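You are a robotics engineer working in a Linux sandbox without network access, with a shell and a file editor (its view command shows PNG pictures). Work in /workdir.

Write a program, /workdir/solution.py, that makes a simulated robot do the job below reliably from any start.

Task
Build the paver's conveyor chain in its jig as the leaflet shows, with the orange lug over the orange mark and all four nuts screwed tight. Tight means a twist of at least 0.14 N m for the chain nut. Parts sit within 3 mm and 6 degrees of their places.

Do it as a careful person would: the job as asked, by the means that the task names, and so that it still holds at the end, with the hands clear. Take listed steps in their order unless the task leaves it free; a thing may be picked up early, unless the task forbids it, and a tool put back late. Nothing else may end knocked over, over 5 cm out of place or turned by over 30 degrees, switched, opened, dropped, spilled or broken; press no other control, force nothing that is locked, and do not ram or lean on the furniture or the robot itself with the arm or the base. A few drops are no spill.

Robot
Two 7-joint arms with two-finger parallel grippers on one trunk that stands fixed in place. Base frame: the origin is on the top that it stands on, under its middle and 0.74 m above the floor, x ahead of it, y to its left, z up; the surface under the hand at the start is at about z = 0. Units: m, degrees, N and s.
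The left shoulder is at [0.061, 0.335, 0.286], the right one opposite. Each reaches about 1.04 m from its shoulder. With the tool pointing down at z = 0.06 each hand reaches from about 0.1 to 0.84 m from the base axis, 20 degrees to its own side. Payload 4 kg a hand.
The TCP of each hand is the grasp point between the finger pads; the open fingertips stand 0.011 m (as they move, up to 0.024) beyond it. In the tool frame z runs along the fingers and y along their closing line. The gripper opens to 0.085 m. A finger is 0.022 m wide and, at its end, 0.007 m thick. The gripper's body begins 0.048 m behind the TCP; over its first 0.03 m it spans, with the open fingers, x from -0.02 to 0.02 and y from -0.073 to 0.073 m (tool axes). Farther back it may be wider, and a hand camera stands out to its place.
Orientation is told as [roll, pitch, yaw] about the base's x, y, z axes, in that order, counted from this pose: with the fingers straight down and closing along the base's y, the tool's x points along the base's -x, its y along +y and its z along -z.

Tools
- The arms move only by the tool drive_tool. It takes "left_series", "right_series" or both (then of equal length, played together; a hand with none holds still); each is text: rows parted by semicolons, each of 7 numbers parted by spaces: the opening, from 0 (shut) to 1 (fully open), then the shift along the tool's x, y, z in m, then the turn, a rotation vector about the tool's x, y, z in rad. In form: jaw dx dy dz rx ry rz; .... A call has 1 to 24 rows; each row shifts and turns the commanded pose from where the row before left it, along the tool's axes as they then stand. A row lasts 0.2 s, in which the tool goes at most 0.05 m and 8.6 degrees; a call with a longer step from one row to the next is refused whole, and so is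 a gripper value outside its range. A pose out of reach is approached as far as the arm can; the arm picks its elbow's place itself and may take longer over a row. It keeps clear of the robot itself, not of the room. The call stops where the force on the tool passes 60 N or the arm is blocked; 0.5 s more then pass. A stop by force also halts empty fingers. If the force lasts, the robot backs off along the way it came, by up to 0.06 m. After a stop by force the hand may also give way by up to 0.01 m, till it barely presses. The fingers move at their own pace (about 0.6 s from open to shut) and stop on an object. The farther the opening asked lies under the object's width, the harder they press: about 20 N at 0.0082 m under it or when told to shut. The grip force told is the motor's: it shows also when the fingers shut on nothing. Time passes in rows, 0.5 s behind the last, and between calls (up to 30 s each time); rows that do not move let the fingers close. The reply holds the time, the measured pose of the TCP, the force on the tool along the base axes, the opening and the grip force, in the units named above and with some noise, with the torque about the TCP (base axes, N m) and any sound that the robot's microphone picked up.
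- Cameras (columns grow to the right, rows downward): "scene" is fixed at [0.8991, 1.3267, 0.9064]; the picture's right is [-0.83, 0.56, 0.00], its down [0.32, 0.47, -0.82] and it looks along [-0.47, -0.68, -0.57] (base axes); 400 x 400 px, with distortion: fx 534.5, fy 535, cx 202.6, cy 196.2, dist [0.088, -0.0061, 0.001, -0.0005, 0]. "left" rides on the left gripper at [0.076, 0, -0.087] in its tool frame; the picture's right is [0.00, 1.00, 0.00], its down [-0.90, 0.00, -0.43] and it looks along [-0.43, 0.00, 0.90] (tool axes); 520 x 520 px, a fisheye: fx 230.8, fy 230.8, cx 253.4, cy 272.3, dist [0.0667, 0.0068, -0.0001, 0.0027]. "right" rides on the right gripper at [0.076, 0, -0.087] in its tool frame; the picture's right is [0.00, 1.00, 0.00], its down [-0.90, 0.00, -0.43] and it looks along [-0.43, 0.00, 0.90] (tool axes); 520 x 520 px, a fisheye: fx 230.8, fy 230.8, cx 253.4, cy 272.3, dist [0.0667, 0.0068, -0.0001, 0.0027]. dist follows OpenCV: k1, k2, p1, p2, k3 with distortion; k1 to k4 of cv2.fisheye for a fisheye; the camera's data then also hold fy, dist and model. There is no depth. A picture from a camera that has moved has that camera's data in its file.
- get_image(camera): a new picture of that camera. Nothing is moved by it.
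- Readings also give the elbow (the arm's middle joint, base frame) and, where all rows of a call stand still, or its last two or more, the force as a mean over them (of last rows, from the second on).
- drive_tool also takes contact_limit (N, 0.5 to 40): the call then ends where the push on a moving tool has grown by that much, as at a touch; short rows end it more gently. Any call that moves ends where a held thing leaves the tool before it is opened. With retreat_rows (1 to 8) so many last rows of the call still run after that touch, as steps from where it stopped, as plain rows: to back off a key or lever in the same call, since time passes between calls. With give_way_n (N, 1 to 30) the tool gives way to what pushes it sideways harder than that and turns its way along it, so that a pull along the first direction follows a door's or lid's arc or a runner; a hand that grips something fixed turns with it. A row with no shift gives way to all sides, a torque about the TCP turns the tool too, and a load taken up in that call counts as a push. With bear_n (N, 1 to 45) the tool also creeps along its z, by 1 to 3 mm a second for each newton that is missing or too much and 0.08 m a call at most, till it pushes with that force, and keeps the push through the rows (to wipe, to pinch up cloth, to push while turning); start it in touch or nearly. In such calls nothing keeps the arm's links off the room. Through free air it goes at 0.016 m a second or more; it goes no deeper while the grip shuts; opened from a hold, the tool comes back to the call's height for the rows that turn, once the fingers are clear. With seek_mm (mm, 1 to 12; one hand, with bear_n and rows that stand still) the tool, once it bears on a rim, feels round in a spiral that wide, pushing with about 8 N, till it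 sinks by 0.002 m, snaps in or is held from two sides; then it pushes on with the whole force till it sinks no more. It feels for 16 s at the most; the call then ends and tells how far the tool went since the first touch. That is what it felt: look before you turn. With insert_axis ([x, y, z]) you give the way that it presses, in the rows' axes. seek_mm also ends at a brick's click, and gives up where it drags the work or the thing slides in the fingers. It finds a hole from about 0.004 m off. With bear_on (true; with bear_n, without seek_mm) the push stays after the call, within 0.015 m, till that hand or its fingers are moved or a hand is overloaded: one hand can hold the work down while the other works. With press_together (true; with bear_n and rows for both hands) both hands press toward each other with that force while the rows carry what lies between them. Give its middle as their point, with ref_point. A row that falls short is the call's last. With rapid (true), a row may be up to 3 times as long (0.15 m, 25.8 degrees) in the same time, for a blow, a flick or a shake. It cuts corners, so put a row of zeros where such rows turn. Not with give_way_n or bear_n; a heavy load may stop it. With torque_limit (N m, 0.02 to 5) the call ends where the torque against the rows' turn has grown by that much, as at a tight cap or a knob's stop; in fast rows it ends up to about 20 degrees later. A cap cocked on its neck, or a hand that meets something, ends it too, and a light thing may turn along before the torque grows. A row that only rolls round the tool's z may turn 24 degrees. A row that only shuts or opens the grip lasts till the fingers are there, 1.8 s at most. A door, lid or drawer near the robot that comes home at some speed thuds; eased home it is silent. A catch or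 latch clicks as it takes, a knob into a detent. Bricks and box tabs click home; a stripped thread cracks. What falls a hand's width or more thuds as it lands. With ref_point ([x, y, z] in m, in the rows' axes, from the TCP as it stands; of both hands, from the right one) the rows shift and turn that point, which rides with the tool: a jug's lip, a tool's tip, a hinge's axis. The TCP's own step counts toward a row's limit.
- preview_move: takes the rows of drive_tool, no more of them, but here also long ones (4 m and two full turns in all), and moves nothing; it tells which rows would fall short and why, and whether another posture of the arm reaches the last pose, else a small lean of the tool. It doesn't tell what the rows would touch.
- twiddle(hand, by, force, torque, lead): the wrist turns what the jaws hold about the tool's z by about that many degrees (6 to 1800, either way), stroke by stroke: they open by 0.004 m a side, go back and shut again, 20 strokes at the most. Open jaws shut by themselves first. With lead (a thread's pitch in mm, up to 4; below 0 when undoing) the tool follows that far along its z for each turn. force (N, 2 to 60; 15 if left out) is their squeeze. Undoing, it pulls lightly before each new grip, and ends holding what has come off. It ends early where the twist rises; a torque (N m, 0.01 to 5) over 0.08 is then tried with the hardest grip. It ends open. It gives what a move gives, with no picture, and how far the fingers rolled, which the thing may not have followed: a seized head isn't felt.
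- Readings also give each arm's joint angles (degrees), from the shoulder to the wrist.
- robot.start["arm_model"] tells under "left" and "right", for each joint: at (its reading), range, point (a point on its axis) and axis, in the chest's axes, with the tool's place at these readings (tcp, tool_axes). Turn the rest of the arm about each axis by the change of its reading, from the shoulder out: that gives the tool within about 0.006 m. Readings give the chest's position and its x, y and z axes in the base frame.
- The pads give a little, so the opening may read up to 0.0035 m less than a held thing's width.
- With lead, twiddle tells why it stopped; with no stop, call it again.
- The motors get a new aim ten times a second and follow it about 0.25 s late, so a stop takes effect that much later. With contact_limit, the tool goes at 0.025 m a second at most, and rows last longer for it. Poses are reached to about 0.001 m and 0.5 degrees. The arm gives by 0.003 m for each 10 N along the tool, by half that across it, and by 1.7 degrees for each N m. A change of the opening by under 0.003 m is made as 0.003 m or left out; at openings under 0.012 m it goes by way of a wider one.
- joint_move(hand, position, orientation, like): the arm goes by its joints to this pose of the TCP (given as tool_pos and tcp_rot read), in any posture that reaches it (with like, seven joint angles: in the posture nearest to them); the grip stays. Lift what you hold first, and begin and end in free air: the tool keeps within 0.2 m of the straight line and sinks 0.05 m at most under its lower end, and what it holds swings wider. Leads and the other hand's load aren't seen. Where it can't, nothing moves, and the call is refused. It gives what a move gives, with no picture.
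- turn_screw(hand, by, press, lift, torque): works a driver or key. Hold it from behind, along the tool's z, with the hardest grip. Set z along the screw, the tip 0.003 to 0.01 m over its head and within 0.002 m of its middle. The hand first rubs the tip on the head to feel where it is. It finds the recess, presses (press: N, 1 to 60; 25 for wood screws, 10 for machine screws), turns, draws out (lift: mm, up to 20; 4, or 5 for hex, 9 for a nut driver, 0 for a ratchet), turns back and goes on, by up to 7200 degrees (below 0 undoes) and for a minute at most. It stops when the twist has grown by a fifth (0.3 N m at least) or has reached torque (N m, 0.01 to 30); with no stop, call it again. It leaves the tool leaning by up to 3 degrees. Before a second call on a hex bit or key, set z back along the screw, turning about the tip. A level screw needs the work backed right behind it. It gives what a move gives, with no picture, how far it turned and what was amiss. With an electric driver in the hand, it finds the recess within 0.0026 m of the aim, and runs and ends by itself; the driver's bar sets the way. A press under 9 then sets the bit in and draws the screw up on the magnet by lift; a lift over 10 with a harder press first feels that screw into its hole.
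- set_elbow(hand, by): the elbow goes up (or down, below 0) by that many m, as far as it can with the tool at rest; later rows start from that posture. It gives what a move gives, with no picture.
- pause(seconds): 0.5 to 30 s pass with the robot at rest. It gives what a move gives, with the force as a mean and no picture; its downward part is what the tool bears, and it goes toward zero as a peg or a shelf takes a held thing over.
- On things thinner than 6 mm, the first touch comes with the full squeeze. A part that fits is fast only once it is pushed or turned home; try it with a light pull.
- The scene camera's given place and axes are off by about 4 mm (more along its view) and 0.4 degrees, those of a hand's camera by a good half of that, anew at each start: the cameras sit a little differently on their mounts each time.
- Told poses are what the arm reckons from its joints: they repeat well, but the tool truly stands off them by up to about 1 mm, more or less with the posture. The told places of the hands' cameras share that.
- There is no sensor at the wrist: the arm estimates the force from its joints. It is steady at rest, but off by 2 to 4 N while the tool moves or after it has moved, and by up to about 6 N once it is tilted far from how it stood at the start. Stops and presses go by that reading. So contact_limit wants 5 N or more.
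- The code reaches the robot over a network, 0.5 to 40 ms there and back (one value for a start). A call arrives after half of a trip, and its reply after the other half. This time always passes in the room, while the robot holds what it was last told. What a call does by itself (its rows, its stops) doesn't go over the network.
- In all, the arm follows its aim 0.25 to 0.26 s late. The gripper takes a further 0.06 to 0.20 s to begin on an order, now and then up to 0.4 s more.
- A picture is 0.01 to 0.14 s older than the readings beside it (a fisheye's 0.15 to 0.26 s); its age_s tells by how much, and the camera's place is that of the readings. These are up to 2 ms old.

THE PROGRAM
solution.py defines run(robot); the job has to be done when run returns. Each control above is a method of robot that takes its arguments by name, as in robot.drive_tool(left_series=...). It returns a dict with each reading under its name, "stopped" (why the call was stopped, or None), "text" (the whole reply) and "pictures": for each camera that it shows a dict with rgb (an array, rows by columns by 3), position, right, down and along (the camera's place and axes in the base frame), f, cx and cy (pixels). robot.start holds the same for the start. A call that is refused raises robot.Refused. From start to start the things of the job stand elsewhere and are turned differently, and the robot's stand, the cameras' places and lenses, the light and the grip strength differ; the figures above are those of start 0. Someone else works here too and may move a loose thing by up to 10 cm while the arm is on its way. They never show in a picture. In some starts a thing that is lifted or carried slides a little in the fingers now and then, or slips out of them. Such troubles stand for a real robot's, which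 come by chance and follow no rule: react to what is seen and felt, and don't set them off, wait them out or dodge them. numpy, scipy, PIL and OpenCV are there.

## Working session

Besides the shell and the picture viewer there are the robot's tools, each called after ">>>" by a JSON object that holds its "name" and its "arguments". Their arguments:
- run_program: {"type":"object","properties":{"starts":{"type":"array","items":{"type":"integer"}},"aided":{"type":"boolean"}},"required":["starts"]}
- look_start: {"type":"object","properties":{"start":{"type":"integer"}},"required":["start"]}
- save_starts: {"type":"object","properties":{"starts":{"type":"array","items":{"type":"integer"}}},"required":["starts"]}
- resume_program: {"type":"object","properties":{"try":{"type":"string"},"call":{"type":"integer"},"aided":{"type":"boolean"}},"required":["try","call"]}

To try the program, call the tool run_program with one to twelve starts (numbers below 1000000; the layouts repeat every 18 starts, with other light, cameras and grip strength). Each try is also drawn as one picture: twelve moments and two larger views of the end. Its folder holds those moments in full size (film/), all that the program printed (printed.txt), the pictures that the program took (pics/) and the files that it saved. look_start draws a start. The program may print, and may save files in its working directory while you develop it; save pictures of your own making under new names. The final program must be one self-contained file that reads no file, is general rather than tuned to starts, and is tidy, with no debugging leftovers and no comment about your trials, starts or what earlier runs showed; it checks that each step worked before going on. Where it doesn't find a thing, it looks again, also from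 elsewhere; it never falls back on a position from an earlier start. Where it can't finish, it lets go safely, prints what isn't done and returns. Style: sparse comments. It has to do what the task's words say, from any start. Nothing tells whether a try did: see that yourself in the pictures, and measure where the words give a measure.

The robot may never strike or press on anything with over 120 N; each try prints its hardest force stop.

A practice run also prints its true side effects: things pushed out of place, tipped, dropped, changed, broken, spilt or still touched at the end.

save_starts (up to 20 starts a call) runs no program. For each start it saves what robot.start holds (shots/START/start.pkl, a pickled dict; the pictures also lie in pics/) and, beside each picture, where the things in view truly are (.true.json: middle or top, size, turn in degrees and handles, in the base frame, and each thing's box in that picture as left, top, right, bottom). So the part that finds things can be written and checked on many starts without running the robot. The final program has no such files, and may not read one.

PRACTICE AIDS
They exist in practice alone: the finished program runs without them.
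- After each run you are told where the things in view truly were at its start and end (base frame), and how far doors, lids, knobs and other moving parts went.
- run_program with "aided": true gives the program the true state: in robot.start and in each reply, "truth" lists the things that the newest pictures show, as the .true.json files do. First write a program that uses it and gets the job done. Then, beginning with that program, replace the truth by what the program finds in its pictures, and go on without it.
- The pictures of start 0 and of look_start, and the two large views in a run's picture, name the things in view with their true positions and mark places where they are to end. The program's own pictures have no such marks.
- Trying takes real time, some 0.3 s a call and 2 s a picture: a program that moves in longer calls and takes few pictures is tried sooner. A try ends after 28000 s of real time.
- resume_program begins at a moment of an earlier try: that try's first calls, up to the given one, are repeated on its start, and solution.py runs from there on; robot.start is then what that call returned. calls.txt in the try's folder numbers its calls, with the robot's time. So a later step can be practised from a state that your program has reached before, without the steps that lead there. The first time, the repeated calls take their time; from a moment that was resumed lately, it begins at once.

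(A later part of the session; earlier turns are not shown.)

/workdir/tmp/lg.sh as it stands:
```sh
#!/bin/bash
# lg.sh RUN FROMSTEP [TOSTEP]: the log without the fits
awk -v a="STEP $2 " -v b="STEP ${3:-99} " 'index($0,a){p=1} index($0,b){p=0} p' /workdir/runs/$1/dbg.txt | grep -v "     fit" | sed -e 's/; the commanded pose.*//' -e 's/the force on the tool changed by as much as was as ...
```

```bash
cd /workdir && tmp/lg.sh 017_start51 16 | cut -c1-230 | grep -v "drive [23] \|jaws" | head -60; echo; grep -n -B22 -A3 "TROUBLE" runs/017_start51/dbg.txt | grep -v "fit \(pin\|jig\)" | cut -c1-170 | sed -e 's/; the commanded.*//' | head -60
```

```text
 683.0 STEP 16 nut 1.5 0.06 call 498
 683.0  plan left [389.2  497.18  -0.  ] tilt 0 cost 0.9 pitch 0 pinch 0  
 690.9   look 93 left [389.4 496.9 112.2] w 33.6 call 503
 695.6     drive 6 z 26.3 miss [-0.4  -0.28 -1.02] [-0.15  0.13  0.22] F [-0.2  1.5 -0.4] w 33.1 
 700.6   look 94 left [373.7 252.1 115.2] w 18.9 call 510
 700.6    held [-0.86  0.1   0.92] [0.01 0.09 2.71]
 704.4     drive 8 z 91.4 miss [-0.34  0.65  4.05] [0.1 0.1 0.1] F [-2.   0.9  0. ] w 18.9 STOP stopped in row 7 (left hand): touch
 766.5     twiddle 1800 [0.4169, 0.2822, 0.0916] [0.6, 0.0, -49.7] 0.0292 None | ['fingers rolled: 950.0', 'strokes: 6']
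 836.7     twiddle 1800 [0.4167, 0.2823, 0.0889] [0.8, -0.1, -50.5] 0.0292 None | ['fingers rolled: 900.0', 'strokes: 6']
 875.1     twiddle 1800 [0.4178, 0.2831, 0.0875] [0.3, 0.2, 47.4] 0.0292 the twist at the wrist rose to the torque asked for | ['fingers rolled: 296.0', 'strokes: 4', 'stopped: the twist at 
 877.6   look 95 left [417.2 282.9 113. ] w 37.5 call 521
 877.6 STEP 17 nut 0.5 0.06 call 521
 877.6  plan left [580.62 475.63  -0.  ] tilt 0 cost 0.9 pitch 0 pinch 0  
 884.3   look 96 left [580.6 475.3 112.4] w 33.6 call 525
 889.0     drive 6 z 26.3 miss [ 0.3   0.32 -0.12] [ 0.23 -0.2  -0.16] F [-0.1 -0.5 -0.3] w 33.1 
 895.2   look 97 left [322.7 220.3 115.8] w 18.9 call 532
 895.2    held [0.31 0.76 0.13] [-0.   -0.3  -1.18]
 899.1     drive 8 z 92.7 miss [0.37 0.05 6.15] [ 0.15  0.16 -0.  ] F [-0.6 -0.9  1.3] w 18.9 STOP stopped in row 7 (left hand): touch
 902.0   look 98 left [337.8 277.3 116.5] w 18.9 call 539
 902.0    held [0.2  0.83 0.12] [ 0.   -0.3  -2.26]
 906.2     drive 8 z 92.5 miss [-0.23 -0.22  3.75] [ 0.07 -0.13 -0.1 ] F [-0.4 -0.6  0.1] w 18.9 STOP stopped in row 7 (left hand): touch
 967.9     twiddle 1800 [0.373, 0.2371, 0.0928] [-0.7, -0.5, -64.7] 0.0292 None | ['fingers rolled: 950.0', 'strokes: 6']
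1038.5     twiddle 1800 [0.3724, 0.237, 0.0904] [0.6, 0.0, -64.4] 0.0292 None | ['fingers rolled: 900.0', 'strokes: 6']
1077.0     twiddle 1800 [0.3731, 0.237, 0.0885] [0.3, 0.1, 31.5] 0.0297 the twist at the wrist rose to the torque asked for | ['fingers rolled: 322.0', 'strokes: 4', 'stopped: the twist at t
1079.5   look 99 left [373.5 237.  112.4] w 37.5 call 550
1079.5 STEP 18 nut -0.5 0.06 call 550
1079.5  plan left [330.88 312.23  -0.  ] tilt 0 cost 0.9 pitch 0 pinch 0  
1084.8   look 100 left [330.6 312.3 112.6] w 33.6 call 554
1089.4     drive 6 z 26.3 miss [0.36 0.71 0.38] [-0.12  0.19 -0.08] F [-1.3  0.2  0.1] w 33.6 
1093.7   look 101 left [274.1 189.5 116.5] w 18.9 call 561
1093.7    held [ 0.52  0.33 -0.17] [ 0.3   0.2  -1.48]
1097.6     drive 8 z 92.6 miss [-0.51 -0.14  3.86] [-0.05 -0.08 -0.  ] F [-1.1 -1.3  0.1] w 18.9 STOP stopped in row 7 (left hand): touch
1159.3     twiddle 1800 [0.3272, 0.1928, 0.0936] [0.7, 0.1, -80.7] 0.0292 None | ['fingers rolled: 950.0', 'strokes: 6']
1229.5     twiddle 1800 [0.3271, 0.1918, 0.0905] [0.6, -0.2, -81.3] 0.0292 None | ['fingers rolled: 900.0', 'strokes: 6']
1268.0     twiddle 1800 [0.3282, 0.1923, 0.0875] [0.0, 0.0, 14.3] 0.0297 the twist at the wrist rose to the torque asked for | ['fingers rolled: 296.0', 'strokes: 4', 'stopped: the twist at 
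1270.5   look 102 left [327.9 192.2 112.9] w 37.5 call 572
1270.5 STEP 19 nut -1.5 0.06 call 572
1270.5  plan left [764.03 366.85   0.  ] tilt 0 cost 1.5 pitch 0 pinch 0  
1276.1   look 103 left [764.1 367.7 112.7] w 32.9 call 576
1280.7     drive 6 z 26.3 miss [-0.24  0.22 -0.82] [0.13 0.05 0.26] F [-2.9  0.1 -0.4] w 32.9 
1287.5   look 104 left [230.3 159.4 114.4] w 18.9 call 583
1287.5    held [ 0.7  -0.39  0.92] [ 0.1   0.1  -0.04]
1291.3     drive 8 z 91.9 miss [-0.26  0.52  3.74] [-0.07 -0.07 -0.  ] F [0.4 0.6 0.6] w 18.9 STOP stopped in row 7 (left hand): touch
1353.3     twiddle 1800 [0.2828, 0.1475, 0.0923] [0.4, -0.9, -95.6] 0.0292 None | ['fingers rolled: 950.0', 'strokes: 6']
1422.9     twiddle 1800 [0.2825, 0.1476, 0.0897] [0.6, 0.3, -95.8] 0.0292 None | ['fingers rolled: 900.0', 'strokes: 6']
1461.3     twiddle 1800 [0.2829, 0.1477, 0.0884] [0.2, -0.2, 1.3] 0.0292 the twist at the wrist rose to the torque asked for | ['fingers rolled: 297.0', 'strokes: 4', 'stopped: the twist at 
1463.9   look 105 left [282.8 147.5 112.9] w 37.3 call 594
1470.9 END real 3670

260- 269.4      fit bushed link [314.29 137.21  82.38] [ 8.41 -0.04 -2.61] [ -0.1  -11.06  -0.37] 0.38
261- 269.4      fit bushed link [312.4  135.39  82.93] [ 3.04 -0.03  7.15] [  0.04 -10.89  -0.35] 0.72
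262- 269.4      fit bushed link [310.53 133.59  84.17] [-2.63 -0.    0.41] [ 0.06 -0.46  0.07] 0.29
263- 269.4      fit bushed link [309.03 132.15  85.85] [9.49 0.38 7.11] [  1.42 -13.77  -2.87] 0.28
264- 269.4    held [ 2.65 -0.76  0.5 ] [ -0.05 -18.33  -0.56]
267- 271.1     drive 3 z 117.3 miss [-0.27 -0.2   0.34] [-0.15 -0.05 -0.31] F [-0.1 -0.9 -3. ] w 36.1 
268- 274.6     drive 15 z 43.1 miss [ 1.03  0.7  37.36] [ 0.06 -0.4  -0.23] F [ 1.2  1.6 -1.2] w 36.1 STOP stopped in row 11 (left hand): the force on the tool changed by
269- 276.6     drive 2 z 117.3 miss [-0.6  -1.    0.04] [-0.    0.56 -0.12] F [-1.2  0.2 -4.5] w 36.1 
270- 286.1     drive 6 z 26.4 miss [-1.4  -0.28  0.47] [ 0.02  0.04 -0.02] F [-1.4  0.2  3. ] w 36.1 
271- 287.5     jaws 0.05 w 49.7 0.2 F [-1.7 -0.6  0.4]
272- 288.8     drive 3 z 112.2 miss [-0.85 -0.41 -0.1 ] [ 0.1   0.08 -0.03] F [-2.3  0.8 -0.4] w 49.7 
273- 288.8  PUT DOWN bushed link [338.47 411.64   0.  ]
274- 288.8  inspect
275- 291.9   look 46 left [259.4 124.2 149.6] w 85.1 call 230
276- 296.1   look 47 left [259.3 123.7 149.6] w 85.1 call 234
277- 300.3   look 48 left [259.  123.9 150. ] w 85.1 call 238
281- 300.3      fit best 3 pin link [305.48 168.71  10.2 ] [-0.27  0.07  0.  ] [-0.    0.   -0.21] 0.83
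282: 300.3   TROUBLE in mount : the bushed link does not go on
283- 300.3  plan left [338.47 411.64   0.  ] tilt 0 cost 1.3 pitch 0 pinch 0  
284- 307.1   look 49 left [338.1 411.5 109.7] w 50.4 call 242
285- 307.1      fit nut [330.   313.79   0.  ] [ 0.88 -0.14 -0.  ] [ 0.   -0.    0.52] 0.91
--
495- 434.3      fit bushed link [261.61 125.65  16.33] [-0.05 -0.05 -0.  ] [ 0.   -0.   -0.07] 0.85
496- 434.3      fit roller [376.79 237.69  22.33] [ 0.19 -0.02 -0.  ] [-0.  0. -0.] 0.81
497- 435.7     drive 2 z 118.3 miss [-0.09 -0.69 -0.06] [ 0.01 -0.21 -0.  ] F [-0.6 -0.8 -0.8] w 32.0 
498- 439.8     drive 9 z 50.3 miss [-0.09 -0.89 -0.09] [ 0.09 -0.14 -0.  ] F [-1.9  1.4  2.1] w 32.0 
499- 440.8     jaws 0.046 w 46.0 0.0 F [-1.5  1.4  1.4]
500- 441.9     drive 3 z 111.6 miss [ 0.72 -0.32  0.57] [-0.06 -0.27  0.1 ] F [-2.2 -0.7 -1.4] w 46.0 
501- 442.6   look 66 left [330.5 193.5 111.7] w 46.0 call 336
505- 442.6      fit bushed link [352.65 214.6   16.2 ] [0.04 0.18 0.  ] [-0.  -0.   0.1] 0.81
506- 442.6      fit bushed link [261.28 125.34  16.2 ] [ 0.04 -0.03  0.  ] [-0.    0.    0.06] 0.91
507- 442.6      fit roller [376.28 237.21  22.2 ] [ 0.    0.04 -0.  ] [-0. -0. -0.] 0.79
508- 442.6      fit best 1 roller [329.8  192.14  22.2 ] [-0.57  0.5  -0.  ] [-0. -0. -0.] 0.86
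509- 442.6      fit roller [330.56 192.18  22.2 ] [ 0.81 -0.07 -0.66] [-0.16 -1.62 -0.02] 0.90
510- 442.6 STEP 9 roller -1.5 0.022 call 336
511- 442.6  plan right [366.98  57.18  -0.  ] tilt 0 cost 0.9 pitch 0 pinch 0  
512- 453.8   look 67 right [366.1  57.9 111.5] w 46.0 call 343
513- 453.8      fit roller [366.98  57.18  -0.  ] [-1.85 -1.15 -0.  ] [ 0.   -0.   -0.09] 0.76
514- 453.8      fit best 1 roller [366.98  57.18  -0.  ] [-1.46 -1.19 -0.  ] [ 0.   -0.    0.03] 0.75
515- 458.3     drive 5 z 28.4 miss [-1.27  0.5  -0.63] [0.07 0.07 0.09] F [-0.6  0.3 -1.3] w 46.0 
516- 459.9     jaws 0 w 0.0 19.3 F [-0.7  0.4 -1.2]
517: 459.9   TROUBLE in fetch : the roller is not in the fingers
518- 461.0     jaws 0.046 w 46.0 0.1 F [-0.8  0.2 -1.3]
519- 462.1     drive 3 z 111.6 miss [-0.67  0.26  0.31] [ 0.14 -0.01  0.09] F [-1.1  1.  -0.5] w 46.0 
520- 462.1  HUNT roller [366.2  59.7  27.7]
```

View /workdir/runs/017_start51/film.png

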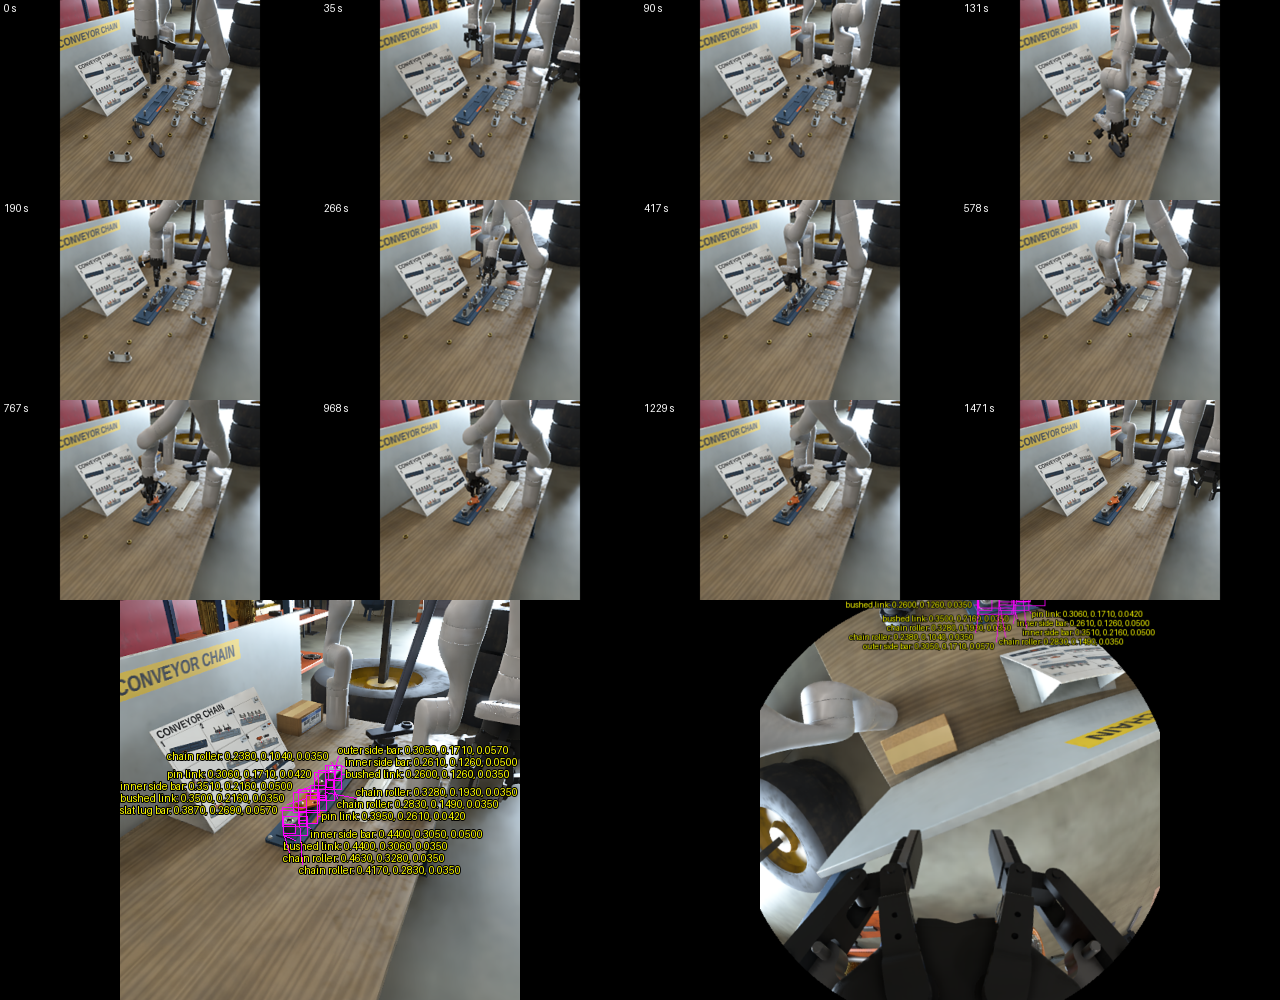

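```bash
cd /workdir && sed -n 205,250p runs/017_start51/dbg.txt | cut -c1-170 | sed -e 's/; the commanded.*//' | awk '!/fit bushed/ || ($NF>0.55)'
```

```text
 228.7   look 41 left [442.8 305.3 150.3] w 85.1 call 192
 234.8   look 42 left [442.2 305.6 150. ] w 85.1 call 197
 234.8      fit jig [350.64 215.96   0.24] [-0.08 -0.02 -0.45] [ 0.   -0.    0.07] 0.83
 234.8      fit jig [350.64 215.96   0.24] [-0.14 -0.65 -0.35] [-0.   -0.    0.06] 0.80
 234.8      fit jig [350.64 215.96   0.24] [-0.72 -0.38 -0.19] [-0.   -0.   -0.08] 0.71
 234.8      fit best 3 pin link [396.67 260.49  10.24] [-0.42 -0.08  0.  ] [ 0.   -0.    0.37] 0.77
 234.8      fit best 3 bushed link [441.98 305.36  16.24] [ 0.5  -0.03  0.  ] [-0.    0.   -0.03] 0.83
 234.8      fit bushed link [441.6  305.03  16.24] [-0.1  -0.06  0.21] [-0.31  0.53  0.04] 0.85
 234.8 STEP 4 bushed link -2 0.016 call 197
 234.8  plan left [205.09 447.31  -0.  ] tilt 0 cost 1.7 pitch 30 pinch 0  
 245.3   look 43 left [204.2 450.2 112.5] w 50.4 call 203
 245.3      fit bushed link [205.09 447.31  -0.  ] [ 0.09 -1.16  0.  ] [ 0.    0.   -0.13] 0.80
 245.3      fit best 1 bushed link [205.09 447.31  -0.  ] [ 0.09 -1.15  0.  ] [ 0.    0.   -0.13] 0.79
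 250.1     drive 6 z 26.9 miss [-0.09 -0.36  0.28] [ 0.12 -0.05  0.25] F [-0.3  2.1  0.4] w 50.4 
 251.7     jaws 0 w 36.1 23.8 F [-0.6  2.1  0. ]
 252.9     drive 3 z 117.2 miss [ 0.02 -0.23  1.09] [ 0.11 -0.04  0.23] F [-0.8  1.6 -0.9] w 36.1 
 261.4   look 44 left [268.7 177.3 117.6] w 36.1 call 211
 261.4      fit bushed link [270.63 179.48  90.51] [ 1.5  -0.73 -0.02] [ 0.02 -0.02  0.02] 0.72
 261.4      fit bushed link [274.69 183.45  92.28] [-4.32 -0.74 -1.27] [0.01 6.93 0.04] 0.73
 261.4      fit bushed link [276.45 185.22  87.95] [-6.18 -0.8   3.32] [-0.08  6.72  0.  ] 0.73
 261.4      fit bushed link [266.64 175.58  88.89] [ 5.61 -0.74  2.8 ] [ 0.03 -6.09  0.05] 0.76
 261.4    held [ 1.15 -0.73 -0.19] [-0.15 -0.12 -0.18]
 261.4      fit jig [350.64 215.96   0.24] [-1.42 -1.83  0.37] [ 0.    0.   -0.09] 0.78
 261.4      fit pin link [305.78 168.88  10.61] [ 0.08 -0.07  0.  ] [-0.    0.   -0.01] 0.87
 263.0     drive 2 z 117.2 miss [-0.6   0.23  0.54] [0.02 0.14 0.14] F [-0.4  0.9 -4.7] w 36.1 
 266.0     drive 15 z 43.7 miss [ 0.8   0.33 42.27] [0.09 0.07 0.24] F [ 1.7 -0.6 -3.4] w 36.1 STOP stopped in row 9 (left hand): the force on the tool changed by as much
 267.7     drive 2 z 117.2 miss [-1.2  -0.5   0.14] [-0.07  0.07  0.  ] F [-1.4 -0.4 -6.4] w 36.1 
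 268.7     drive 2 z 117.1 miss [ 0.61 -0.33  0.28] [-0.09 -0.25 -0.3 ] F [-1.  -0.6 -5.1] w 36.1 
 269.4   look 45 left [309.  133.2 117.4] w 36.1 call 218
 269.4      fit bushed link [318.7  141.48  91.72] [-6.61 -0.05  1.67] [-0.    1.79 -0.36] 0.76
```

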